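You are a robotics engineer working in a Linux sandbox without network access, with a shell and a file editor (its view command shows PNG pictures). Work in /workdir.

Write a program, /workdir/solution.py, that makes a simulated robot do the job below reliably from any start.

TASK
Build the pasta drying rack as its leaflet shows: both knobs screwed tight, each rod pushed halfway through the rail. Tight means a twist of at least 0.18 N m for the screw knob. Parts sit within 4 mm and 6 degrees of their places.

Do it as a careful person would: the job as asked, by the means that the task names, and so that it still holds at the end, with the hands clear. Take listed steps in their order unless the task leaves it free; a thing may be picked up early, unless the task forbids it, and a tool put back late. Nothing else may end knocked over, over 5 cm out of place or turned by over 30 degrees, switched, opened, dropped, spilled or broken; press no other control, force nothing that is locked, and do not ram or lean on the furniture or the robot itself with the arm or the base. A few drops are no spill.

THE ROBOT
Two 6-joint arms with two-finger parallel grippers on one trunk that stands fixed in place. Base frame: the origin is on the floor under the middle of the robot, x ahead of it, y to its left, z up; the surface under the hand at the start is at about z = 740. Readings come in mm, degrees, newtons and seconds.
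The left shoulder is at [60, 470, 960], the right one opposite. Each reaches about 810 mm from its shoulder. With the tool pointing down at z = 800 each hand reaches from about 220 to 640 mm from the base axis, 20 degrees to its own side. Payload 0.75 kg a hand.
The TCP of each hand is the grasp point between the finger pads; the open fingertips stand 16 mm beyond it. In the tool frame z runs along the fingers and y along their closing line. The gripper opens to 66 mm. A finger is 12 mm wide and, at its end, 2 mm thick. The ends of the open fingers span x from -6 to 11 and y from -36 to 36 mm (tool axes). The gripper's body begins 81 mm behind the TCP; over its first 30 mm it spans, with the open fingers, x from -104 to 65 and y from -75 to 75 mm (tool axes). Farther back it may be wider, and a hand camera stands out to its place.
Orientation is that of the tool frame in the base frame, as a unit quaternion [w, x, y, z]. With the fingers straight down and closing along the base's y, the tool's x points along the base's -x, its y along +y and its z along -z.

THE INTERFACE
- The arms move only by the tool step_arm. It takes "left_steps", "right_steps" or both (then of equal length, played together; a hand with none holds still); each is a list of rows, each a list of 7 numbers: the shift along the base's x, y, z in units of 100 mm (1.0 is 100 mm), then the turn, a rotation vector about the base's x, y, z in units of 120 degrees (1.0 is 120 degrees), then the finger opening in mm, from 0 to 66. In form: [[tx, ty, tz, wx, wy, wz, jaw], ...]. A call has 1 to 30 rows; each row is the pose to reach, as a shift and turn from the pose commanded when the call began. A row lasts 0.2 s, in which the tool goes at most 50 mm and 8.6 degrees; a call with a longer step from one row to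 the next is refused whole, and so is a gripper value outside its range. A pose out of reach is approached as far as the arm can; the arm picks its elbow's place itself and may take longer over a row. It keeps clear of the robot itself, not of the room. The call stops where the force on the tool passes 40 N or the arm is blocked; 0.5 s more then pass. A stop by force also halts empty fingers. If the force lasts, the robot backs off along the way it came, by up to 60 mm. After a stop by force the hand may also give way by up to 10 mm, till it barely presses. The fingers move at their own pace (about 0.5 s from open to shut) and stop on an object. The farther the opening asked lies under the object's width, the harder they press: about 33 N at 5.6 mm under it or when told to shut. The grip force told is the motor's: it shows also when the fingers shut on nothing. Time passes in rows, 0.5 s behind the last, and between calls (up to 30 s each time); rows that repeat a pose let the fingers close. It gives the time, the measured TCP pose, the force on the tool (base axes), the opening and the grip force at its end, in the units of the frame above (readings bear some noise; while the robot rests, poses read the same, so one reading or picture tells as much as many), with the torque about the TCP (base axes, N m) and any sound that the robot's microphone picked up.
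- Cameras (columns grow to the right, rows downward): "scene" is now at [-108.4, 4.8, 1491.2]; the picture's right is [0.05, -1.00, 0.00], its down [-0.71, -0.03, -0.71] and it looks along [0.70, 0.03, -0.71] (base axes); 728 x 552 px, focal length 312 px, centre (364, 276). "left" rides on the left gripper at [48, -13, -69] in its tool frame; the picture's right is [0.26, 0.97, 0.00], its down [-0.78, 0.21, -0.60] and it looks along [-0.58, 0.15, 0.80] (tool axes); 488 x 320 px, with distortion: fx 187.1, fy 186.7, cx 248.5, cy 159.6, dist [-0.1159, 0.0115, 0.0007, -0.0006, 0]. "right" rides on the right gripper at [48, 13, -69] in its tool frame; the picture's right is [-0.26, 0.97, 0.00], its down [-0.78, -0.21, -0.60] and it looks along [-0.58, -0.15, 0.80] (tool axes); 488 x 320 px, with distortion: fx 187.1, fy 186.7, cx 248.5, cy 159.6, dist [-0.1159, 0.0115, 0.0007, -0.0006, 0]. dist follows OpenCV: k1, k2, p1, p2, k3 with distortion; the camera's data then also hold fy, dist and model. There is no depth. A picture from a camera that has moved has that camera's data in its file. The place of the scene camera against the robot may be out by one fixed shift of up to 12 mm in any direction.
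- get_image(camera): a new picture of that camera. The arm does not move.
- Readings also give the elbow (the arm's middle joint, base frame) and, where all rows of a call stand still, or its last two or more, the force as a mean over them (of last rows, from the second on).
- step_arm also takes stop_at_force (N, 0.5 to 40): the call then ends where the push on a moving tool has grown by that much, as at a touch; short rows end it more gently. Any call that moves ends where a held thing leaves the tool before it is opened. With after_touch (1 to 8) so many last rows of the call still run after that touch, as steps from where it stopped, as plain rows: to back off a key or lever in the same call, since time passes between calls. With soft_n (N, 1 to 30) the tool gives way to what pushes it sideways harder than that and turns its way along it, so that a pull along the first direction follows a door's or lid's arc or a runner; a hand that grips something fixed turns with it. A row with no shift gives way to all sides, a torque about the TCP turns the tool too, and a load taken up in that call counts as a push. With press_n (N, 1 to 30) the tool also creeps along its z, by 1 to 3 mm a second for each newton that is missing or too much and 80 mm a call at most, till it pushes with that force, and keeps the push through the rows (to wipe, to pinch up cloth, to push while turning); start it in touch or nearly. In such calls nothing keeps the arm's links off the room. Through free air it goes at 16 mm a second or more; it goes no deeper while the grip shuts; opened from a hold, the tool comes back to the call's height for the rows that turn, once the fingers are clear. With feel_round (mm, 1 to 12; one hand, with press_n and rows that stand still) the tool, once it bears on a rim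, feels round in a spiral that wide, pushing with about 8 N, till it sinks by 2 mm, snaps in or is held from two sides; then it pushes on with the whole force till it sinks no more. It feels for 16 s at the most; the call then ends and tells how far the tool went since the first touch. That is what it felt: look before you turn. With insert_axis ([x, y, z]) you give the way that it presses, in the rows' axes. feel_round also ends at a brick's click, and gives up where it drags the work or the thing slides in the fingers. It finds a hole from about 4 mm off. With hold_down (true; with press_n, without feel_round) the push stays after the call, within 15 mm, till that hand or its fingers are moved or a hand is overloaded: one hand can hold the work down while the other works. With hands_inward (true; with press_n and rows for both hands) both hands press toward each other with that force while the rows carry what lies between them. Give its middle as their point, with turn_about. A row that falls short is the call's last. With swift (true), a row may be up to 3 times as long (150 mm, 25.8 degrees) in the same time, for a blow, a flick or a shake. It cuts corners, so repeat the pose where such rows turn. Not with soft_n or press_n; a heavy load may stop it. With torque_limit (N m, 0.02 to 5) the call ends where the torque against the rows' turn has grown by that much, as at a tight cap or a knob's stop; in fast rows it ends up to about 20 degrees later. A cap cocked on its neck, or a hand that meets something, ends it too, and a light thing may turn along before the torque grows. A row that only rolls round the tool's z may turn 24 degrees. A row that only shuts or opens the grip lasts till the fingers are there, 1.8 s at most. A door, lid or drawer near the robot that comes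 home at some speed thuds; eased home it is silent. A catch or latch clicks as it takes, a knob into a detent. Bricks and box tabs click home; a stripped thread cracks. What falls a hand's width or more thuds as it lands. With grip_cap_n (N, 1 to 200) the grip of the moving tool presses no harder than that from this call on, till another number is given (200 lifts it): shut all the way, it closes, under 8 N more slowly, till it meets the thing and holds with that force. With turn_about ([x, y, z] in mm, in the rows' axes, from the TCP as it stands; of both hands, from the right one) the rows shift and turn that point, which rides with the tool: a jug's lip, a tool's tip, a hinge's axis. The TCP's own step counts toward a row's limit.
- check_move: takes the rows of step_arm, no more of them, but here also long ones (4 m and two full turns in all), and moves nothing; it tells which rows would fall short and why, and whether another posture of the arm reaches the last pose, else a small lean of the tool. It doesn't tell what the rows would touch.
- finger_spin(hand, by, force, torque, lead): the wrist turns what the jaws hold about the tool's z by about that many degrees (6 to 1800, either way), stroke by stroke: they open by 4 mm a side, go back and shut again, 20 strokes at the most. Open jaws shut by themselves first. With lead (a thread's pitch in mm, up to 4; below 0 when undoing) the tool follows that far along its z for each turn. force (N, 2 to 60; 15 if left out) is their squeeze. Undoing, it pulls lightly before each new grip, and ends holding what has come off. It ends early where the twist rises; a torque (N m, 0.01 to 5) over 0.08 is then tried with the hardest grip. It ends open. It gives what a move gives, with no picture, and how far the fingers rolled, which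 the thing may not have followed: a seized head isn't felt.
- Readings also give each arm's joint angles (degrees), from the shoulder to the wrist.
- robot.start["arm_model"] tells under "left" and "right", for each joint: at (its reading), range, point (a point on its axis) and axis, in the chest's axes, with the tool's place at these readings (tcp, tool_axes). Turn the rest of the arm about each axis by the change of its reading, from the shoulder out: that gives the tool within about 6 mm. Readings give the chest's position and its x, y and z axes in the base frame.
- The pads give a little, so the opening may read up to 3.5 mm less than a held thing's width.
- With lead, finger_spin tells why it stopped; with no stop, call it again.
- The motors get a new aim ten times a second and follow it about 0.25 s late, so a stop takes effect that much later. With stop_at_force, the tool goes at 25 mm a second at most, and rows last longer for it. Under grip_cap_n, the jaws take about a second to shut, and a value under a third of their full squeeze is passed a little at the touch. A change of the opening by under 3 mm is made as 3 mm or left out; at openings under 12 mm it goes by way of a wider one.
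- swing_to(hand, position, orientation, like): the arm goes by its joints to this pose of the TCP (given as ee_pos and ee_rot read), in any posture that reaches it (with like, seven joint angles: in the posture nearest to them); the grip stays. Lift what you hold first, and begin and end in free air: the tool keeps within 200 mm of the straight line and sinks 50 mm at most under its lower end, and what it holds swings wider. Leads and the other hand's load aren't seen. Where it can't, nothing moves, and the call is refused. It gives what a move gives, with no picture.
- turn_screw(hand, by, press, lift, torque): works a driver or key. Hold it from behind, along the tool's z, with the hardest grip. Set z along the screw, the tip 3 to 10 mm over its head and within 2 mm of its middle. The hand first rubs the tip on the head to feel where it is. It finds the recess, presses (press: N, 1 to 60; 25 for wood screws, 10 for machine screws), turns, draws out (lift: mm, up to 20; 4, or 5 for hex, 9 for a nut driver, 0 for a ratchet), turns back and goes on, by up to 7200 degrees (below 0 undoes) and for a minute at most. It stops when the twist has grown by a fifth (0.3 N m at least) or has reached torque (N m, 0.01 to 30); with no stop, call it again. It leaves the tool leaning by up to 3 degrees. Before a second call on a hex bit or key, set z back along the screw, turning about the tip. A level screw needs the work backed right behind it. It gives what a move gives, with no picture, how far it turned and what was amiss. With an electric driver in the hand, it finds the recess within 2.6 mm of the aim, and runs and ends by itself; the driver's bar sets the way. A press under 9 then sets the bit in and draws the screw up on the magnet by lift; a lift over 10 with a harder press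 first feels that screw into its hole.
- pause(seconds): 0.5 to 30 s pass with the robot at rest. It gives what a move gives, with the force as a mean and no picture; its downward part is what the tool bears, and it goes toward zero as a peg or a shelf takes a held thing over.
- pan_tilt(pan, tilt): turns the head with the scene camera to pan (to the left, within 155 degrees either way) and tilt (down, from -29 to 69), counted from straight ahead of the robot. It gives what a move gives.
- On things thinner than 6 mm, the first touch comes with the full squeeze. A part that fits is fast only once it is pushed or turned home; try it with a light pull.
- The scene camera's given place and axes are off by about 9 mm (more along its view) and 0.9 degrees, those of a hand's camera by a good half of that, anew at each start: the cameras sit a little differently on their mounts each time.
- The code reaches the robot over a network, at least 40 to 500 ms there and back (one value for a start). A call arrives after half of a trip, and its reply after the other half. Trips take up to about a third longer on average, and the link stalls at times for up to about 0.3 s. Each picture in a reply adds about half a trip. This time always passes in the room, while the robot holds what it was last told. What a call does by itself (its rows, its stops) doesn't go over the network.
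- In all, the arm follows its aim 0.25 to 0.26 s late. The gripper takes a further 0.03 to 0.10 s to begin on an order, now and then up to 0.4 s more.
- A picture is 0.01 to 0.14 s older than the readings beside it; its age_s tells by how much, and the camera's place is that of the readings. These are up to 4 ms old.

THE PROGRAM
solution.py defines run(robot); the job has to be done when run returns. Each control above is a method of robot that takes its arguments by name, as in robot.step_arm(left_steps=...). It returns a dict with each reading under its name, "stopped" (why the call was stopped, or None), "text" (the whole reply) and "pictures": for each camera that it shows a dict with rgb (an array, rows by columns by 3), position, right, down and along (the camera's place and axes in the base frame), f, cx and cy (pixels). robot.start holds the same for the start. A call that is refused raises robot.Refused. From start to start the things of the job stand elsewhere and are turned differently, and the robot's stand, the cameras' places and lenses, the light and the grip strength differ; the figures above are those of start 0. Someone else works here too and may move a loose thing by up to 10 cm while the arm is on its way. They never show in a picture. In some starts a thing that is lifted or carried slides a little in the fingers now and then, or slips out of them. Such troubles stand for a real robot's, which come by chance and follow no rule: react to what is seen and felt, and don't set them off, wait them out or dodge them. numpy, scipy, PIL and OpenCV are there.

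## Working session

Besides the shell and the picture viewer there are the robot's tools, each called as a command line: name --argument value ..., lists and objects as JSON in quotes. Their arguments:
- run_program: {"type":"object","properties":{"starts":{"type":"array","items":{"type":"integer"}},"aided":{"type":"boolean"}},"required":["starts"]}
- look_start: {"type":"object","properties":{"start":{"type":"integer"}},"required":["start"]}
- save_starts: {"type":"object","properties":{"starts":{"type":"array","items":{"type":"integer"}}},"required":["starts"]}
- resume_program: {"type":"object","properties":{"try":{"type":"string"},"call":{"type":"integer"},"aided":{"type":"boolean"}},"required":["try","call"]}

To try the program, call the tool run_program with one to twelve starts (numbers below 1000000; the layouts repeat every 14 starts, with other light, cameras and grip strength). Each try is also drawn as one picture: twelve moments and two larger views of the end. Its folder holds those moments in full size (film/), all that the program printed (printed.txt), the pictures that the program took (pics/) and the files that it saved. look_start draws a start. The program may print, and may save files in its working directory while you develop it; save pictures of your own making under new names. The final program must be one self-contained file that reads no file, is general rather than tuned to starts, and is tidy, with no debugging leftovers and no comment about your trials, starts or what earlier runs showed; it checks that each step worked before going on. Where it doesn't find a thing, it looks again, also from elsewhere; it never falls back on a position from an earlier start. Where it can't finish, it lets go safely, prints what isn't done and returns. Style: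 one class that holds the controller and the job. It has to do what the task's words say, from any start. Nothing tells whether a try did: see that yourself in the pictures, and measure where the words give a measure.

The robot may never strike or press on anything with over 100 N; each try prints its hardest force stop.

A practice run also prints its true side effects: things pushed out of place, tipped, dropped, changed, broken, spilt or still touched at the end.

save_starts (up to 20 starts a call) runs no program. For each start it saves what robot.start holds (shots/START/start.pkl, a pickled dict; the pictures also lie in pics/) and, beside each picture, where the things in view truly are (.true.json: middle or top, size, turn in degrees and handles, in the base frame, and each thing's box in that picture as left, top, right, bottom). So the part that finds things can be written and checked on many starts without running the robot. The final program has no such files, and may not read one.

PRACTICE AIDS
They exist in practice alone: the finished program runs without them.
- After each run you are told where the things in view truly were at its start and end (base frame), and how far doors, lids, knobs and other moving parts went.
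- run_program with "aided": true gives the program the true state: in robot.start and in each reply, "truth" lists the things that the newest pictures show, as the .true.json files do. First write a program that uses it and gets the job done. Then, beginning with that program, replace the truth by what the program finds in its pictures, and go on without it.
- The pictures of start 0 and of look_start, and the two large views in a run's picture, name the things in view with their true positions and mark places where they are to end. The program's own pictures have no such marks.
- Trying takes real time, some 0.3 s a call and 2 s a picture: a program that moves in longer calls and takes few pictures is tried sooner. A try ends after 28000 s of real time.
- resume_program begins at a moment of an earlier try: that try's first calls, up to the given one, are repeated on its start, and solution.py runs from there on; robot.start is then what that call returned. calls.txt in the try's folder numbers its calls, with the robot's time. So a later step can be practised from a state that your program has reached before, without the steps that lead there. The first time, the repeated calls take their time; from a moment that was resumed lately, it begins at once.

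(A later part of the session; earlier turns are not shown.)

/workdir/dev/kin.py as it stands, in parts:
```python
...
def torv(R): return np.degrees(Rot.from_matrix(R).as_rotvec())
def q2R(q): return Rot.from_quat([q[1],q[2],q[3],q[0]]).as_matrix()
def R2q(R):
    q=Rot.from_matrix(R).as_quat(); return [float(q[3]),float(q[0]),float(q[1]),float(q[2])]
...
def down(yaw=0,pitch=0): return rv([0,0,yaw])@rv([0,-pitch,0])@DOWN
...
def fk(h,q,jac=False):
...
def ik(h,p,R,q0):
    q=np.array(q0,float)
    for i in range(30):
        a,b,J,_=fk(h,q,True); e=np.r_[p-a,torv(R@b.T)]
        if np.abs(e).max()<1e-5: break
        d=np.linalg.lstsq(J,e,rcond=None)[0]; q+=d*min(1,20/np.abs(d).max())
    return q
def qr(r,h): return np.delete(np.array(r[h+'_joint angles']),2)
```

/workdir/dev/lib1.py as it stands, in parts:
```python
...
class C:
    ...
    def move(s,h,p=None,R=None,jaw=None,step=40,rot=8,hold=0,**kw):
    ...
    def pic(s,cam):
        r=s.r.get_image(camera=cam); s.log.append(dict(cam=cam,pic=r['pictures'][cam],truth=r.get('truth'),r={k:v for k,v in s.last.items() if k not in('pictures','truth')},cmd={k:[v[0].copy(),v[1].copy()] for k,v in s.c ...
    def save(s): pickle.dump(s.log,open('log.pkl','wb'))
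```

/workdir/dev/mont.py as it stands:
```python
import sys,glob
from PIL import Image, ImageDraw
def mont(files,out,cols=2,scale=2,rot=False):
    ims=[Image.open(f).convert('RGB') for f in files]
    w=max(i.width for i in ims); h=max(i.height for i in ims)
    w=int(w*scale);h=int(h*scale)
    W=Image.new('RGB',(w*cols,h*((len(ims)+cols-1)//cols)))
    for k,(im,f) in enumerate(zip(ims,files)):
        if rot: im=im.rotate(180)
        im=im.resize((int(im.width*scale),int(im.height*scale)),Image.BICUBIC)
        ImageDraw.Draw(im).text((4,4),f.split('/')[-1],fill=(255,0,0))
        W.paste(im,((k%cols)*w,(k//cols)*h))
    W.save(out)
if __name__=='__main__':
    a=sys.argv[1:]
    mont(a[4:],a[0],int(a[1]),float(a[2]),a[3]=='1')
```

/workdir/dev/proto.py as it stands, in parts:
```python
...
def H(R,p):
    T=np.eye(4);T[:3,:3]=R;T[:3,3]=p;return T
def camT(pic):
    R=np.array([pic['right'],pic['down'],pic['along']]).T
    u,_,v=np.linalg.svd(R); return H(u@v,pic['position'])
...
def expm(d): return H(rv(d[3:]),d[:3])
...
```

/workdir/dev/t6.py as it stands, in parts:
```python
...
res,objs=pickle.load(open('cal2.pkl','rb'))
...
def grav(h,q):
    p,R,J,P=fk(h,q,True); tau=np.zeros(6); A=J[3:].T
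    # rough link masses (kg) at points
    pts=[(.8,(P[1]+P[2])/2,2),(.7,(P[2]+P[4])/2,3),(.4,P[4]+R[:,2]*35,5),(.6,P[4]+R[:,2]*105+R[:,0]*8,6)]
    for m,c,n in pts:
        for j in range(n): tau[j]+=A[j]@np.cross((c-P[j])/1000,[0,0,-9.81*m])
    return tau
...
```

```bash
cd /workdir/dev; cat > t7.py <<'E'
exec(open('t6.py').read().split('for s in res:')[0])
for s in res:
  for h in('left','right'):
    L=[l for l in res[s] if l['cam']==h]
    for l in L:
        l['p']=np.array(l['r'][h+'_ee_pos']);l['R']=q2R(l['r'][h+'_ee_rot']); l['q']=ik(h,l['p'],l['R'],qr(l['r'],h)); l['Tc']=camT(l['pic']); l['g']=grav(h,l['q'])
        l['mt']=np.linalg.inv(H(l['R'],l['p']))@l['Tc']
    mt=H(Rot.from_matrix([l['mt'][:3,:3] for l in L]).mean().as_matrix(),np.mean([l['mt'][:3,3] for l in L],0))
    for i,l in enumerate(L): l['dir']=np.sign(l['q']-L[i-1]['q'])*(i>0)
    for mode in('off','dir','gsign','scale','base','all'):
        def rs(x,raw=False):
            o=[]
            for l in L:
                q=l['q']+x[:6]
                if mode in('dir','all'): q=q+x[12:18]*l['dir']
                if mode in('gsign','all'): q=q+x[18:24]*np.tanh(l['g']/.03)*[0,0,0,1,1,1]
                if mode in('scale','all'): q=q+x[24:30]*(l['q']-[30,0,90,0,70,0])/50
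                p,R=fk(h,q); T=H(R,p)@mt@expm(x[6:12])
                if mode in('base','all'): T=H(np.eye(3),[60,470*(1 if h=='left' else -1),900])@expm(x[30:36]*[3,3,3,.3,.3,.3])@H(np.eye(3),[-60,-470*(1 if h=='left' else -1),-900])@T
                D=np.linalg.inv(l['T'])@T
                e=np.r_[D[:3,3],torv(D[:3,:3])]
                Cv=l['P']+np.diag([.4]*3+[.08]*3)**2
                o.append(e if raw else np.linalg.solve(np.linalg.cholesky(Cv),e))
            return np.array(o) if raw else np.r_[np.ravel(o),x[:6]/5,x[6:9]/8,x[9:12]/1,x[12:]/1]
        r=least_squares(rs,np.zeros(36)); x=r.x
        print(s,h,mode,{'off':x[:6],'dir':x[12:18],'gsign':x[18:24],'scale':x[24:30],'base':x[30:36],'all':''}[mode],'chi %.2f'%np.sqrt((r.fun[:96]**2).mean()),rs(r.x,True).std(0))
        if s==11 and mode=='off' and h=='left':
            for l,e in zip(L,rs(x,True)): print('     ',l['q'].round(0),l['dir'],l['g'][3:],e)
E
python3 t7.py
```

```text
0 left off [-0.39  0.84 -0.71 -0.97  2.24 -3.43] chi 1.94 [1.2  2.4  1.41 0.24 0.09 0.11]
0 left dir [-0.02 -0.06  0.02  0.06 -0.01 -0.08] chi 1.84 [1.2  2.28 1.35 0.25 0.1  0.1 ]
0 left gsign [-0.    0.    0.   -0.04  0.07 -0.06] chi 1.91 [1.16 2.37 1.4  0.26 0.1  0.11]
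0 left scale [-0.59 -0.27  0.19  0.28  0.26 -0.16] chi 1.56 [1.05 2.04 1.25 0.25 0.14 0.11]
0 left base [ 3.01  0.4  -0.43  0.95 -0.91 -0.  ] chi 0.93 [0.56 1.09 0.91 0.17 0.08 0.08]
0 left all  chi 0.90 [0.53 1.07 0.86 0.16 0.08 0.08]
0 right off [-0.35  0.02  0.15  1.03 -0.31  3.37] chi 0.74 [0.68 0.77 0.51 0.11 0.12 0.06]
0 right dir [-0.    0.   -0.01  0.04 -0.01  0.06] chi 0.69 [0.71 0.78 0.45 0.11 0.1  0.05]
0 right gsign [ 0.   -0.   -0.   -0.04 -0.04  0.07] chi 0.71 [0.68 0.76 0.5  0.11 0.1  0.06]
0 right scale [0.09 0.28 0.16 0.2  0.13 0.09] chi 0.59 [0.69 0.64 0.34 0.1  0.1  0.04]
0 right base [-0.28 -0.06 -0.2   0.19 -1.22 -0.  ] chi 0.49 [0.45 0.53 0.26 0.09 0.08 0.03]
0 right all  chi 0.37 [0.39 0.41 0.19 0.07 0.06 0.04]
7 left off [ 0.66  0.04  0.29 -0.91 -1.27 -0.19] chi 1.70 [1.5  1.8  0.53 0.29 0.24 0.16]
7 left dir [0.08 0.05 0.   0.05 0.   0.14] chi 1.62 [1.49 1.75 0.55 0.27 0.23 0.16]
7 left gsign [ 0.    0.    0.   -0.03 -0.03  0.35] chi 1.67 [1.56 1.8  0.48 0.29 0.24 0.15]
7 left scale [ 0.22  0.24  0.05  0.23 -0.11  0.11] chi 1.63 [1.45 1.76 0.55 0.28 0.24 0.12]
7 left base [-0.49  0.02 -0.26 -0.32 -1.22 -0.01] chi 1.60 [1.43 1.76 0.55 0.28 0.25 0.12]
7 left all  chi 1.52 [1.44 1.74 0.58 0.26 0.22 0.09]
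7 right off [-1.05  0.51 -0.75  1.08  3.11 -1.11] chi 1.39 [1.44 1.5  0.69 0.14 0.11 0.12]
7 right dir [0.01 0.04 0.06 0.05 0.03 0.01] chi 1.36 [1.4  1.46 0.7  0.14 0.12 0.11]
7 right gsign [ 0.    0.   -0.   -0.02  0.01 -0.05] chi 1.39 [1.42 1.51 0.69 0.14 0.11 0.12]
7 right scale [-0.48 -0.4   0.03  0.16  0.31 -0.2 ] chi 1.12 [0.97 1.31 0.53 0.14 0.17 0.09]
7 right base [ 2.56  0.33 -0.11  0.07  0.48 -0.01] chi 0.63 [0.28 0.66 0.26 0.11 0.07 0.08]
7 right all  chi 0.57 [0.28 0.64 0.25 0.1  0.06 0.06]
11 left off [ 0.52 -0.13  0.17 -1.73  0.25 -3.09] chi 4.08 [1.48 3.54 1.51 0.68 0.24 0.25]
      [ 38.   6. 110.   5.  51. -29.] [ 0.  0. -0. -0.  0.  0.] [-0.03  0.13  0.  ] [-2.81  1.36  1.16  0.53  0.51  0.37]
      [ 33. -13. 108.  15.  80. -39.] [-1. -1. -1.  1.  1. -1.] [-0.17  0.01 -0.01] [-0.35 -3.49 -0.38 -0.65 -0.12 -0.15]
      [ 12.  30.  56.  15.  99. -80.] [-1.  1. -1. -1.  1. -1.] [-0.15 -0.07 -0.01] [-1.52 -4.65  2.12 -0.8   0.15  0.01]
      [  1.  40.  39.  25. 117. -86.] [-1.  1. -1.  1.  1. -1.] [-0.24 -0.19 -0.01] [-1.24 -4.78  2.32 -0.82  0.14 -0.  ]
      [49. 51. 36.  3. 99. 56.] [ 1.  1. -1. -1. -1.  1.] [-0.07 -0.1   0.  ] [ 1.78 -1.68  1.17 -0.16 -0.18 -0.05]
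      [ 45.  56.  33.  -0. 100.  -6.] [-1.  1. -1. -1.  1. -1.] [ 0.01 -0.16 -0.  ] [ 1.34 -2.71  0.18 -0.52 -0.33 -0.09]
      [51. 30. 57.  5. 93. 48.] [ 1. -1.  1.  1. -1.  1.] [-0.1  -0.03 -0.  ] [ 1.42 -2.44  0.72 -0.31 -0.17 -0.1 ]
      [ 38.  37.  68.   2.  81. -47.] [-1.  1.  1. -1. -1. -1.] [ 0.01 -0.11 -0.  ] [ 0.43 10.77 -4.34  1.9   0.38  0.75]
      [56. 16. 77.  0. 86. 38.] [ 1. -1.  1. -1.  1.  1.] [-0.04 -0.03 -0.  ] [ 2.31 -2.34  0.91 -0.28 -0.28 -0.22]
      [ 48.  24.  88.  -9.  60. -24.] [-1.  1.  1. -1. -1. -1.] [0.12 0.05 0.01] [-0.88  1.18  2.11  0.83  0.04  0.23]
      [56. 38. 48. -3. 91. 39.] [ 1.  1. -1.  1.  1.  1.] [ 0.01 -0.    0.  ] [ 1.51 -1.08  0.83 -0.19 -0.25 -0.26]
      [ 68.  -1. 105.  -9.  61.  45.] [ 1. -1.  1. -1. -1.  1.] [ 0.07  0.14 -0.  ] [ 2.88 -3.14  1.1  -0.41 -0.34 -0.25]
      [ 30.   4. 116.   6.  45. -68.] [-1.  1.  1.  1. -1. -1.] [-0.01  0.18  0.01] [-0.11 -2.65 -0.29 -0.57 -0.02 -0.08]
      [ 41.  53.  36.  17. 100.  17.] [ 1.  1. -1.  1.  1.  1.] [-0.23 -0.15 -0.01] [ 1.   -2.63  0.09 -0.41 -0.26 -0.11]
      [ 24.  14. 102.  20.  59. -76.] [-1. -1.  1.  1. -1. -1.] [-0.17  0.04 -0.  ] [-0.31 -2.38 -0.04 -0.55  0.06 -0.07]
      [ 23.  -2. 123.  19.  40. -89.] [-1. -1.  1. -1. -1. -1.] [-0.1   0.21  0.01] [ 0.37 -2.14 -0.46 -0.48 -0.   -0.18]
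11 left dir [ 0.05 -0.01  0.06 -0.12  0.18 -0.03] chi 3.97 [1.57 3.56 1.42 0.63 0.27 0.24]
11 left gsign [ 0.    0.   -0.    0.22 -0.   -0.1 ] chi 4.01 [1.52 3.59 1.47 0.65 0.25 0.25]
11 left scale [-0.51 -0.25 -0.1  -1.17  0.22 -0.17] chi 3.91 [1.41 3.46 1.75 0.6  0.24 0.24]
11 left base [-0.5  -0.74  1.84  2.47  4.91 -0.  ] chi 3.83 [1.43 3.29 1.71 0.62 0.28 0.26]
11 left all  chi 3.52 [1.38 3.25 1.59 0.53 0.22 0.31]
11 right off [ 0.73  1.2  -1.55 -2.48  2.44  0.57] chi 3.20 [1.17 2.84 1.45 0.44 0.21 0.33]
11 right dir [-0.07  0.18  0.23 -0.    0.14 -0.15] chi 3.14 [1.07 2.75 1.48 0.42 0.19 0.34]
11 right gsign [-0.    0.   -0.   -0.02 -0.01 -0.1 ] chi 3.19 [1.16 2.84 1.45 0.44 0.21 0.32]
11 right scale [ 0.34  0.92  0.78  0.09  0.77 -0.01] chi 3.05 [0.85 2.16 1.53 0.37 0.15 0.34]
11 right base [ 0.03 -0.08  0.82  0.74  0.95  0.01] chi 3.15 [1.16 2.59 1.39 0.44 0.19 0.31]
11 right all  chi 2.80 [1.16 1.78 1.37 0.32 0.21 0.28]
```

```bash
cd /workdir/dev; cat > t8.py <<'E'
exec(open('t6.py').read().split('for s in res:')[0])
from concurrent.futures import ProcessPoolExecutor
def job(a):
    s,h=a; out=[]
    L=[l for l in res[s] if l['cam']==h]
    for l in L:
        l['p']=np.array(l['r'][h+'_ee_pos']);l['R']=q2R(l['r'][h+'_ee_rot']); l['q']=ik(h,l['p'],l['R'],qr(l['r'],h)); l['Tc']=camT(l['pic']); l['g']=grav(h,l['q'])
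        l['mt']=np.linalg.inv(H(l['R'],l['p']))@l['Tc']
    mt=H(Rot.from_matrix([l['mt'][:3,:3] for l in L]).mean().as_matrix(),np.mean([l['mt'][:3,3] for l in L],0))
    for modes in([],['shift'],['tilt'],['link'],['comp'],['shift','tilt'],['shift','comp'],['shift','tilt','comp','link']):
        def rs(x,raw=False):
            o=[]
            for l in L:
                q=l['q']+x[:6]
                if 'comp' in modes: q=q+np.r_[0,x[12:16]*[.2,.3,2,2],0]*l['g']
                p,R,J,P=fk(h,q,True)
                if 'link' in modes: p=p+(P[2]-P[1])/306*x[16]*2+(P[4]-P[2])/300*x[17]*2
                T=H(R,p)@mt@expm(x[6:12])
                o3=[60,470*(1 if h=='left' else -1),900]
                T=H(np.eye(3),o3)@expm(np.r_[x[18:21]*5*('shift' in modes),x[21:23]*.4*('tilt' in modes),0])@H(np.eye(3),-np.array(o3))@T
                D=np.linalg.inv(l['T'])@T
                e=np.r_[D[:3,3],torv(D[:3,:3])]
                Cv=l['P']+np.diag([.3]*3+[.08]*3)**2
                o.append(e if raw else np.linalg.solve(np.linalg.cholesky(Cv),e))
            return np.array(o) if raw else np.r_[np.ravel(o),x[:6]/5,x[6:9]/8,x[9:12]/1,x[12:]/1]
        r=least_squares(rs,np.zeros(23),loss='soft_l1'); x=r.x
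        if not modes or modes==['shift','tilt','comp','link']:
            c=np.sqrt((r.fun[:6*len(L)].reshape(-1,6)**2).mean(1)); L=[l for l,k in zip(L,c) if k<max(2.5*np.median(c),1.5)]; r=least_squares(rs,x); x=r.x
        out.append(f"{s} {h} {len(L)} {modes} chi {np.sqrt((r.fun[:6*len(L)]**2).mean()):.2f} "+(f"{x}" if len(modes)==4 else f"{x[12:][np.abs(x[12:])>.005]}"))
    return '\n'.join(out)
with ProcessPoolExecutor(2) as ex:
    for o in ex.map(job,[(s,h) for s in res for h in('left','right')]): print(o)
E
python3 t8.py
```

```text
0 left 16 [] chi 2.13 []
0 left 16 ['shift'] chi 1.20 [ 1.69 -0.13 -0.17]
0 left 16 ['tilt'] chi 2.04 [2.23 0.86]
0 left 16 ['link'] chi 1.77 [1.64 1.71]
0 left 16 ['comp'] chi 1.88 [-0.55  0.32 -0.43 -0.4 ]
0 left 16 ['shift', 'tilt'] chi 1.03 [ 1.84  0.11 -0.32  0.45 -0.59]
0 left 16 ['shift', 'comp'] chi 1.21 [-0.04 -0.01 -0.04 -0.08  1.66 -0.11 -0.2 ]
0 left 14 ['shift', 'tilt', 'comp', 'link'] chi 0.53 [ 0.19  0.1   0.31 -0.73  2.1  -2.94  4.32 -4.7   1.71  0.25  0.12  0.16 -0.06  0.08  0.06 -0.08  0.02  0.22  1.7  -0.03 -0.21  0.14 -0.58]
0 right 16 [] chi 0.78 []
0 right 16 ['shift'] chi 0.71 [-0.31 -0.09  0.11]
0 right 16 ['tilt'] chi 0.56 [ 0.14 -0.97]
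0 right 16 ['link'] chi 0.74 [ 0.04 -0.42]
0 right 16 ['comp'] chi 0.68 [ 0.18  0.5  -0.13 -0.05]
0 right 16 ['shift', 'tilt'] chi 0.51 [-0.17 -0.06 -0.1   0.19 -0.94]
0 right 16 ['shift', 'comp'] chi 0.59 [ 0.09  0.6  -0.26 -0.17 -0.23 -0.09 -0.35]
0 right 16 ['shift', 'tilt', 'comp', 'link'] chi 0.41 [-0.36 -0.08 -0.03  1.04 -0.27  3.38 -2.43  4.03 11.18  0.45  0.33  0.46  0.05  0.09 -0.27 -0.2   0.24  0.15 -0.17 -0.12 -0.56 -0.37 -0.47]
7 left 13 [] chi 1.22 []
7 left 13 ['shift'] chi 1.16 [-0.39  0.01  0.05]
7 left 13 ['tilt'] chi 1.16 [-0.7  -1.05]
7 left 13 ['link'] chi 1.19 [-0.29 -0.53]
7 left 13 ['comp'] chi 1.21 [ 0.09 -0.13 -0.05 -0.05]
7 left 13 ['shift', 'tilt'] chi 1.12 [-0.27  0.1   0.05 -0.46 -0.85]
7 left 13 ['shift', 'comp'] chi 1.13 [-0.02 -0.19 -0.22 -0.13 -0.4   0.03 -0.16]
7 left 12 ['shift', 'tilt', 'comp', 'link'] chi 0.77 [ 0.49  0.52  0.66 -0.83 -1.3  -0.4   2.1   3.68 -8.6  -1.02 -0.09 -0.08 -0.12 -0.61 -0.17 -0.19  0.39 -0.71 -0.26  0.04 -0.53 -0.26 -0.52]
7 right 16 [] chi 1.51 []
7 right 16 ['shift'] chi 0.67 [ 1.69  0.21 -0.12]
7 right 16 ['tilt'] chi 1.42 [0.1  0.84]
7 right 16 ['link'] chi 1.15 [0.6  1.51]
7 right 16 ['comp'] chi 1.37 [-0.36  0.11 -0.24 -0.11]
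7 right 16 ['shift', 'tilt'] chi 0.65 [ 1.64  0.17 -0.05  0.1   0.32]
7 right 16 ['shift', 'comp'] chi 0.64 [-0.05 -0.85  0.02 -0.01  1.74  0.22 -0.14]
7 right 16 ['shift', 'tilt', 'comp', 'link'] chi 0.62 [-0.59  0.02  0.47  1.05  3.08 -0.69 -7.68  3.75  2.6  -0.19  0.14  0.2  -0.05 -0.54 -0.05 -0.05 -0.25 -0.21  1.71  0.33 -0.19 -0.17  0.37]
11 left 13 [] chi 0.77 []
11 left 13 ['shift'] chi 0.66 [-0.05 -0.43 -0.48]
11 left 13 ['tilt'] chi 0.75 [-0.15 -0.57]
11 left 13 ['link'] chi 0.65 [-0.1  0.5]
11 left 13 ['comp'] chi 0.68 [-0.14 -0.08 -0.06 -0.05]
11 left 13 ['shift', 'tilt'] chi 0.62 [ 0.06 -0.3  -0.57 -0.29 -0.69]
11 left 13 ['shift', 'comp'] chi 0.63 [-0.1  -0.08 -0.17 -0.12 -0.11 -0.28 -0.58]
11 left 13 ['shift', 'tilt', 'comp', 'link'] chi 0.55 [ 0.63  0.19 -0.25 -1.88  0.55 -2.96  1.5   1.41 12.22 -0.1  -0.35 -0.14 -0.    0.03 -0.15 -0.03 -0.15  0.69 -0.1   0.07 -0.47  0.12 -0.48]
11 right 15 [] chi 1.07 []
11 right 15 ['shift'] chi 0.54 [ 0.91  0.37 -0.35]
11 right 15 ['tilt'] chi 1.07 [-0.02  0.17]
11 right 15 ['link'] chi 0.62 [0.42 1.35]
11 right 15 ['comp'] chi 0.86 [-0.27  0.23 -0.06 -0.09]
11 right 15 ['shift', 'tilt'] chi 0.52 [ 0.96  0.34 -0.33 -0.32 -0.03]
11 right 15 ['shift', 'comp'] chi 0.52 [ 0.04 -0.15  0.09 -0.03  0.95  0.5  -0.37]
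11 right 15 ['shift', 'tilt', 'comp', 'link'] chi 0.48 [ 0.65 -0.21  0.7  -2.09  1.88  0.45  0.8  -0.43 -8.87 -0.59 -0.33 -0.24  0.12 -0.6   0.08  0.15 -0.2   0.51  0.93  0.39 -0.31 -0.12 -0.17]
```

```bash
cd /workdir
cat dev/kin.py dev/lib1.py > solution.py; cat >> solution.py <<'E'
def run(robot):
    import io,contextlib
    with contextlib.redirect_stdout(io.StringIO()): run2(robot)
def run2(robot):
    c=C(robot); rng=np.random.default_rng(1)
    for h,sg in(('left',1),('right',-1)):
        c.move(h,[330,400*sg,1150],down(0,0)); c.move(h,[500,420*sg,1250],down(0,75))
        for j in(66,48,30,12,0):
            c.move(h,jaw=j,hold=1); c.pic(h)
        c.move(h,jaw=66)
    c.save()
    h='left'; p0=[400,100,1040]; R0=down(0,0)
    c.move(h,[330,300,1100],R0)
    r=robot.swing_to(hand=h,position=p0,orientation=R2q(R0)); qc=ik(h,np.array(p0,float),R0,qr(r,h)); log=[]
    def go(qs):
        nonlocal qc
        p,R=fk(h,qc); rows=[]
        for q in qs:
            a,b=fk(h,q); rows.append([*map(float,(a-p)/100),*map(float,torv(b@R.T)/120),66.])
        r=robot.step_arm(**{h+'_steps':rows}); qc=np.array(qs[-1])
        return ik(h,np.array(r[h+'_ee_pos']),q2R(r[h+'_ee_rot']),qr(r,h)),r
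    q,r=go([qc]); lo=np.array([-.15,.1,.05,-.1,-.05,-.35]); hi=np.array([.15,1.9,.75,.1,.35,.35])
    for k in range(12):
        pt=np.array(p0)+rng.uniform(-12,12,3); qt=ik(h,pt,R0,q)
        for it in range(4):
            d=qt-q; c2=np.where(d>.06,qt-lo,np.where(d<-.06,qt-hi,qc)); q0=q; c0=qc.copy()
            n=[1,3][k%2]
            q,r=go([qc+(c2-qc)*(i+1)/n for i in range(n)]); e=q-qc
            log.append(dict(k=k,it=it,q0=q0,c0=c0,q=q,c=qc.copy(),qt=qt,dp=np.array(r[h+'_ee_pos'])-pt,t=r['time']))
            up=(q-q0>.15)|(e<lo); dn=(q-q0<-.15)|(e>hi)
            lo=np.where(up,lo+.6*(e-lo),lo); hi=np.where(dn,hi+.6*(e-hi),hi)
    pickle.dump(log,open('fine.pkl','wb'))
E
```

```text
(no output)
```

run_program --starts '[0,7,11,2]'

```text
start 0: the program ran to its end; ended at 78 s after 77 calls; force stops 0; side effects: none; picture: runs/006_start0/film.png
truly, at the start (base frame, mm): slate base middle [381.0, 98.0, 760.0], turned 124.0 degrees; square post middle [473.0, -149.0, 832.0], turned -120.0 degrees; square post middle [626.0, -43.0, 832.0], turned -69.0 degrees; drilled rail middle [549.0, -213.0, 752.0], turned -179.0 degrees; drying rod middle [476.0, 519.0, 758.0], turned -80.0 degrees; drying rod middle [481.0, 489.0, 758.0], turned -80.0 degrees; drying rod middle [487.0, 460.0, 758.0], turned -80.0 degrees; drying rod middle [492.0, 430.0, 758.0], turned -80.0 degrees; drying rod middle [497.0, 401.0, 758.0], turned -80.0 degrees; drying rod middle [502.0, 371.0, 758.0], turned -80.0 degrees; drying rod middle [508.0, 342.0, 758.0], turned -80.0 degrees; screw knob middle [580.0, -296.0, 754.0], turned -12.0 degrees; screw knob middle [588.0, 80.0, 754.0], turned 60.0 degrees; icing nozzle middle [457.0, -525.0, 760.0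], turned -90.0 degrees; cookie press caddy middle [500.0, -720.0, 754.0], turned -90.0 degrees; icing nozzle middle [445.0, -470.0, 760.0], turned -90.0 degrees
truly, at the end (base frame, mm): slate base middle [381.0, 98.0, 760.0], turned 124.0 degrees; square post middle [473.0, -149.0, 832.0], turned -120.0 degrees; square post middle [626.0, -43.0, 832.0], turned -69.0 degrees; drilled rail middle [549.0, -213.0, 752.0], turned -179.0 degrees; drying rod middle [476.0, 519.0, 758.0], turned -80.0 degrees; drying rod middle [481.0, 489.0, 758.0], turned -80.0 degrees; drying rod middle [487.0, 460.0, 758.0], turned -80.0 degrees; drying rod middle [492.0, 430.0, 758.0], turned -80.0 degrees; drying rod middle [497.0, 401.0, 758.0], turned -80.0 degrees; drying rod middle [502.0, 371.0, 758.0], turned -80.0 degrees; drying rod middle [508.0, 342.0, 758.0], turned -80.0 degrees; screw knob middle [580.0, -296.0, 754.0], turned -12.0 degrees; screw knob middle [588.0, 80.0, 754.0], turned 60.0 degrees; rod rest middle [492.0, 432.0, 749.0], turned -80.0 degrees

start 7: the program ran to its end; ended at 97 s after 77 calls; force stops 0; side effects: none; picture: runs/006_start7/film.png
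truly, at the start (base frame, mm): slate base middle [374.0, 171.0, 760.0], turned -93.0 degrees; square post middle [483.0, -61.0, 832.0], turned -120.0 degrees; square post middle [713.0, 98.0, 832.0], turned -83.0 degrees; drilled rail middle [447.0, -162.0, 752.0], turned -11.0 degrees; drying rod middle [477.0, 555.0, 758.0], turned -87.0 degrees; drying rod middle [478.0, 525.0, 758.0], turned -87.0 degrees; drying rod middle [479.0, 495.0, 758.0], turned -87.0 degrees; drying rod middle [481.0, 465.0, 758.0], turned -87.0 degrees; drying rod middle [482.0, 435.0, 758.0], turned -87.0 degrees; drying rod middle [483.0, 405.0, 758.0], turned -87.0 degrees; drying rod middle [485.0, 375.0, 758.0], turned -87.0 degrees; screw knob middle [500.0, 34.0, 754.0], turned -113.0 degrees; screw knob middle [507.0, 263.0, 754.0], turned 32.0 degrees; icing nozzle middle [445.0, -260.0, 760.0], turned -90.0 degrees; rod rest middle [480.0, 467.0, 749.0], turned -87.0 degrees; icing nozzle middle [457.0, -315.0, 760.0], turned -90.0 degrees
truly, at the end (base frame, mm): slate base middle [374.0, 171.0, 760.0], turned -93.0 degrees; square post middle [483.0, -61.0, 832.0], turned -120.0 degrees; square post middle [713.0, 98.0, 832.0], turned -83.0 degrees; drilled rail middle [447.0, -162.0, 752.0], turned -11.0 degrees; drying rod middle [477.0, 555.0, 758.0], turned -87.0 degrees; drying rod middle [478.0, 525.0, 758.0], turned -87.0 degrees; drying rod middle [479.0, 495.0, 758.0], turned -87.0 degrees; drying rod middle [481.0, 465.0, 758.0], turned -87.0 degrees; drying rod middle [482.0, 435.0, 758.0], turned -87.0 degrees; drying rod middle [483.0, 405.0, 758.0], turned -87.0 degrees; drying rod middle [485.0, 375.0, 758.0], turned -87.0 degrees; screw knob middle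 [500.0, 34.0, 754.0], turned -113.0 degrees; screw knob middle [507.0, 263.0, 754.0], turned 32.0 degrees

start 11: the program ran to its end; ended at 76 s after 77 calls; force stops 0; side effects: none; picture: runs/006_start11/film.png
truly, at the start (base frame, mm): slate base middle [474.0, 68.0, 760.0], turned 121.0 degrees; square post middle [547.0, -131.0, 832.0], turned -87.0 degrees; square post middle [653.0, -128.0, 832.0], turned -62.0 degrees; drilled rail middle [493.0, -279.0, 752.0], turned -5.0 degrees; drying rod middle [473.0, 473.0, 758.0], turned -65.0 degrees; drying rod middle [486.0, 445.0, 758.0], turned -65.0 degrees; drying rod middle [499.0, 418.0, 758.0], turned -65.0 degrees; drying rod middle [511.0, 391.0, 758.0], turned -65.0 degrees; drying rod middle [524.0, 364.0, 758.0], turned -65.0 degrees; drying rod middle [536.0, 336.0, 758.0], turned -65.0 degrees; drying rod middle [549.0, 309.0, 758.0], turned -65.0 degrees; screw knob middle [431.0, -163.0, 754.0], turned 126.0 degrees; screw knob middle [626.0, -186.0, 754.0], turned 5.0 degrees; rod rest middle [510.0, 392.0, 749.0], turned -65.0 degrees; pasta rack leaflet middle [804.0, 262.0, 873.0], turned -84.0 degrees
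truly, at the end (base frame, mm): slate base middle [474.0, 68.0, 760.0], turned 121.0 degrees; square post middle [547.0, -131.0, 832.0], turned -87.0 degrees; square post middle [653.0, -128.0, 832.0], turned -62.0 degrees; drilled rail middle [493.0, -279.0, 752.0], turned -5.0 degrees; drying rod middle [473.0, 473.0, 758.0], turned -65.0 degrees; drying rod middle [486.0, 445.0, 758.0], turned -65.0 degrees; drying rod middle [499.0, 418.0, 758.0], turned -65.0 degrees; drying rod middle [511.0, 391.0, 758.0], turned -65.0 degrees; drying rod middle [524.0, 364.0, 758.0], turned -65.0 degrees; drying rod middle [536.0, 336.0, 758.0], turned -65.0 degrees; drying rod middle [549.0, 309.0, 758.0], turned -65.0 degrees; screw knob middle [431.0, -163.0, 754.0], turned 126.0 degrees; screw knob middle [626.0, -186.0, 754.0], turned 5.0 degrees; rod rest middle [510.0, 392.0, 749.0], turned -65.0 degrees

start 2: the program ran to its end; ended at 103 s after 77 calls; force stops 0; side effects: none; picture: runs/006_start2/film.png
truly, at the start (base frame, mm): slate base middle [473.0, -69.0, 760.0], turned 176.0 degrees; square post middle [579.0, -178.0, 832.0], turned -87.0 degrees; square post middle [698.0, -142.0, 832.0], turned -91.0 degrees; drilled rail middle [671.0, -256.0, 752.0], turned -4.0 degrees; drying rod middle [383.0, 453.0, 758.0], turned -71.0 degrees; drying rod middle [393.0, 425.0, 758.0], turned -71.0 degrees; drying rod middle [402.0, 397.0, 758.0], turned -71.0 degrees; drying rod middle [412.0, 368.0, 758.0], turned -71.0 degrees; drying rod middle [421.0, 340.0, 758.0], turned -71.0 degrees; drying rod middle [431.0, 311.0, 758.0], turned -71.0 degrees; drying rod middle [441.0, 283.0, 758.0], turned -71.0 degrees; screw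 knob middle [424.0, 46.0, 754.0], turned 103.0 degrees; screw knob middle [324.0, -195.0, 754.0], turned -35.0 degrees; rod rest middle [411.0, 370.0, 749.0], turned -71.0 degrees; icing nozzle middle [445.0, -410.0, 760.0], turned -90.0 degrees; icing nozzle middle [457.0, -465.0, 760.0], turned -90.0 degrees
truly, at the end (base frame, mm): slate base middle [473.0, -69.0, 760.0], turned 176.0 degrees; square post middle [579.0, -178.0, 832.0], turned -87.0 degrees; square post middle [698.0, -142.0, 832.0], turned -91.0 degrees; drilled rail middle [671.0, -256.0, 752.0], turned -4.0 degrees; drying rod middle [383.0, 453.0, 758.0], turned -71.0 degrees; drying rod middle [393.0, 425.0, 758.0], turned -71.0 degrees; drying rod middle [402.0, 397.0, 758.0], turned -71.0 degrees; drying rod middle [412.0, 368.0, 758.0], turned -71.0 degrees; drying rod middle [421.0, 340.0, 758.0], turned -71.0 degrees; drying rod middle [431.0, 311.0, 758.0], turned -71.0 degrees; drying rod middle [441.0, 283.0, 758.0], turned -71.0 degrees; screw knob middle [424.0, 46.0, 754.0], turned 103.0 degrees; screw knob middle [324.0, -195.0, 754.0], turned -35.0 degrees; rod rest middle [411.0, 370.0, 749.0], turned -71.0 degrees; pasta rack leaflet middle [797.0, 116.0, 873.0], turned -85.0 degrees
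```

```bash
cd /workdir/dev; cat > t9.py <<'E'
import pickle,glob; from kin import *
np.set_printoptions(suppress=True,linewidth=200,precision=2)
for f in sorted(glob.glob('../runs/006*/fine.pkl')):
    L=pickle.load(open(f,'rb')); print(f,np.array([[np.linalg.norm(l['dp']) for l in L if l['it']==i] for i in range(4)]).round(1))
for l in L[8:28]: print(l['k'],l['it'],'dc',l['c']-l['c0'],'dq',l['q']-l['q0'],'e',l['q']-l['c'],l['dp'].round(1))
E
python3 t9.py; python3 mont.py m.png 5 0.8 0 $(ls ../runs/006_start0/pics/0*_left.png | tail -5) $(ls ../runs/006_start0/pics/0*_right.png | tail -5)
```

```text
../runs/006_start0/fine.pkl [[6.3 0.9 0.7 3.1 1.8 1.5 1.7 5.2 1.8 1.  2.4 1.7]
 [2.1 1.  1.  1.1 1.6 1.2 1.2 4.9 2.1 1.5 3.4 2.2]
 [1.8 0.9 1.1 1.5 1.1 0.7 1.1 4.8 1.6 0.6 1.9 0.6]
 [2.1 1.  1.1 1.7 1.1 0.3 3.7 1.6 1.  0.5 1.4 0.9]]
../runs/006_start11/fine.pkl [[5.9 1.8 1.  1.2 2.7 0.9 1.4 0.8 0.4 1.5 1.1 0.8]
 [4.9 2.6 1.4 1.1 1.9 1.7 0.8 0.6 2.1 0.7 1.3 1.6]
 [0.7 2.2 1.3 1.2 1.7 2.1 0.9 0.7 1.5 0.5 0.9 1.2]
 [1.8 3.2 1.4 1.3 2.  2.3 0.3 0.7 0.6 0.3 1.6 0.6]]
../runs/006_start2/fine.pkl [[5.5 2.8 0.6 2.  1.8 0.5 0.3 4.8 2.  2.6 0.9 2.1]
 [4.2 1.4 0.8 0.9 0.8 1.1 1.1 1.4 4.5 0.9 1.2 1.2]
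 [0.9 0.9 1.2 0.8 0.6 2.6 1.7 0.5 1.1 2.  1.6 1. ]
 [0.7 2.6 0.7 0.4 1.8 1.1 0.9 2.1 1.3 0.9 1.2 0.7]]
../runs/006_start7/fine.pkl [[5.2 2.8 0.2 1.8 0.9 2.8 1.9 3.6 4.3 1.4 1.9 2.9]
 [4.6 1.3 1.2 2.3 1.5 0.6 1.4 4.2 3.2 7.8 1.7 4.7]
 [1.3 3.5 0.9 3.4 1.9 1.1 1.6 1.4 7.  0.4 0.8 9. ]
 [1.  0.9 0.7 3.7 1.6 0.4 1.1 1.  0.2 2.7 1.  4.3]]
2 0 dc [ 0.16 -1.22  1.54 -0.1  -0.42  0.67] dq [ 0.32 -1.7   2.37 -0.43 -1.07  0.34] e [-0.1   2.83 -0.12 -0.05  0.18 -0.23] [-0.2  0.2  0. ]
2 1 dc [-0.35  2.71 -1.19  0.3   0.63  0.  ] dq [-0.25  0.22 -0.32  0.33  0.09  0.16] e [ 0.    0.34  0.75 -0.02 -0.37 -0.07] [ 1.1  0.4 -0.3]
2 2 dc [ 0.29  0.09 -0.18 -0.14  0.25 -0.47] dq [ 0.1   0.09 -0.06  0.01  0.13 -0.24] e [-0.19  0.35  0.87  0.13 -0.48  0.16] [ 0.3 -0.1 -0.8]
2 3 dc [ 0.    0.   -0.15 -0.05  0.17  0.  ] dq [ 0.   -0.09  0.13  0.   -0.05 -0.11] e [-0.19  0.26  1.15  0.18 -0.69  0.04] [ 0.1  0.1 -0.7]
3 0 dc [ 1.02 -8.38 11.05 -0.05 -4.84  1.31] dq [ 0.97 -6.07  9.88 -0.01 -3.98  0.96] e [-0.24  2.57 -0.01  0.22  0.17 -0.31] [-0.4  0.8  1.6]
3 1 dc [ 0.04  2.67 -1.37 -0.04  0.94  0.1 ] dq [ 0.13  0.4  -0.74 -0.06  0.75  0.01] e [-0.15  0.3   0.62  0.2  -0.02 -0.4 ] [-1.1  0.2  2. ]
3 2 dc [-0.28  0.    1.16  0.   -0.81  0.09] dq [ 0.01  0.06  0.92 -0.08 -0.9   0.34] e [ 0.14  0.36  0.39  0.12 -0.1  -0.15] [-0.5 -0.2 -3.3]
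3 3 dc [-0.05  0.   -0.93  0.24  0.49 -0.5 ] dq [-0.1   0.02  0.03  0.01  0.11  0.02] e [ 0.09  0.38  1.35 -0.11 -0.48  0.37] [-0.2  0.7 -3.6]
4 0 dc [-0.69  0.96 -0.85  0.04 -0.73 -0.81] dq [-0.72  1.03 -1.48  0.22  0.04 -1.26] e [ 0.06  0.45  0.71  0.08  0.29 -0.08] [ 0.2 -0.4  0.8]
4 1 dc [ 0.   -2.43  0.95 -0.28 -0.15  0.51] dq [ 0.03 -0.08  0.03 -0.17 -0.11  0.46] e [ 0.09  2.81 -0.2   0.19  0.33 -0.13] [ 0.6 -0.3  1.3]
4 2 dc [ 0.   -0.04  0.23  0.   -0.08 -0.29] dq [-0.08 -0.11  0.11  0.08 -0.08 -0.07] e [ 0.01  2.74 -0.32  0.27  0.34  0.09] [0.8 0.1 1.7]
4 3 dc [ 0.33  0.    0.16 -0.04 -0.04  0.  ] dq [ 0.24 -0.41  0.75 -0.17 -0.5  -0.12] e [-0.08  2.33  0.27  0.14 -0.13 -0.03] [-0.9 -0.3  1.3]
5 0 dc [ 0.87  6.59 -8.69  0.22  4.08  1.19] dq [ 0.88  3.95 -7.19  0.01  3.57  0.99] e [-0.07 -0.31  1.77 -0.07 -0.65 -0.23] [-1.7  1.5  1.6]
5 1 dc [-0.22  0.42 -0.54  0.05  0.16  0.04] dq [-0.12  0.99 -1.49  0.26  0.73  0.16] e [ 0.03  0.26  0.81  0.14 -0.07 -0.12] [ 0.1 -0.2  0.5]
5 2 dc [ 0.18 -2.54  1.34 -0.22 -0.59 -0.29] dq [ 0.07  0.04  0.18 -0.33 -0.21 -0.23] e [-0.09  2.84 -0.35  0.02  0.31 -0.05] [ 0.7 -0.1 -0.8]
5 3 dc [ 0.   -0.2   0.25  0.14 -0.16  0.24] dq [ 0.   -0.45  0.66  0.16 -0.38 -0.08] e [-0.08  2.59  0.06  0.04  0.08 -0.37] [-0.3  0.2 -0.2]
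6 0 dc [ 0.28 -1.41  0.77  0.    1.03  0.41] dq [ 0.05 -0.92  0.06  0.03  1.34  0.63] e [-0.31  3.08 -0.65  0.07  0.4  -0.15] [ 1.2  1.3 -0.7]
6 1 dc [ 0.13 -0.26  0.37  0.   -0.55 -0.29] dq [ 0.26 -0.35  0.23 -0.02 -0.2  -0.09] e [-0.18  2.99 -0.79  0.05  0.75  0.05] [-0.7  0.1  1.2]
6 2 dc [ 0.   -0.06  0.23  0.   -0.28  0.  ] dq [ 0.02 -0.04  0.04  0.   -0.01  0.02] e [-0.16  3.01 -0.99  0.05  1.02  0.07] [-0.9  0.1  1.3]
6 3 dc [-0.31  0.    0.21  0.   -0.27 -0.05] dq [-0.04 -0.    0.46 -0.01 -0.61 -0.16] e [ 0.11  3.01 -0.74  0.04  0.68 -0.04] [ 0.1 -0.4 -1. ]
```

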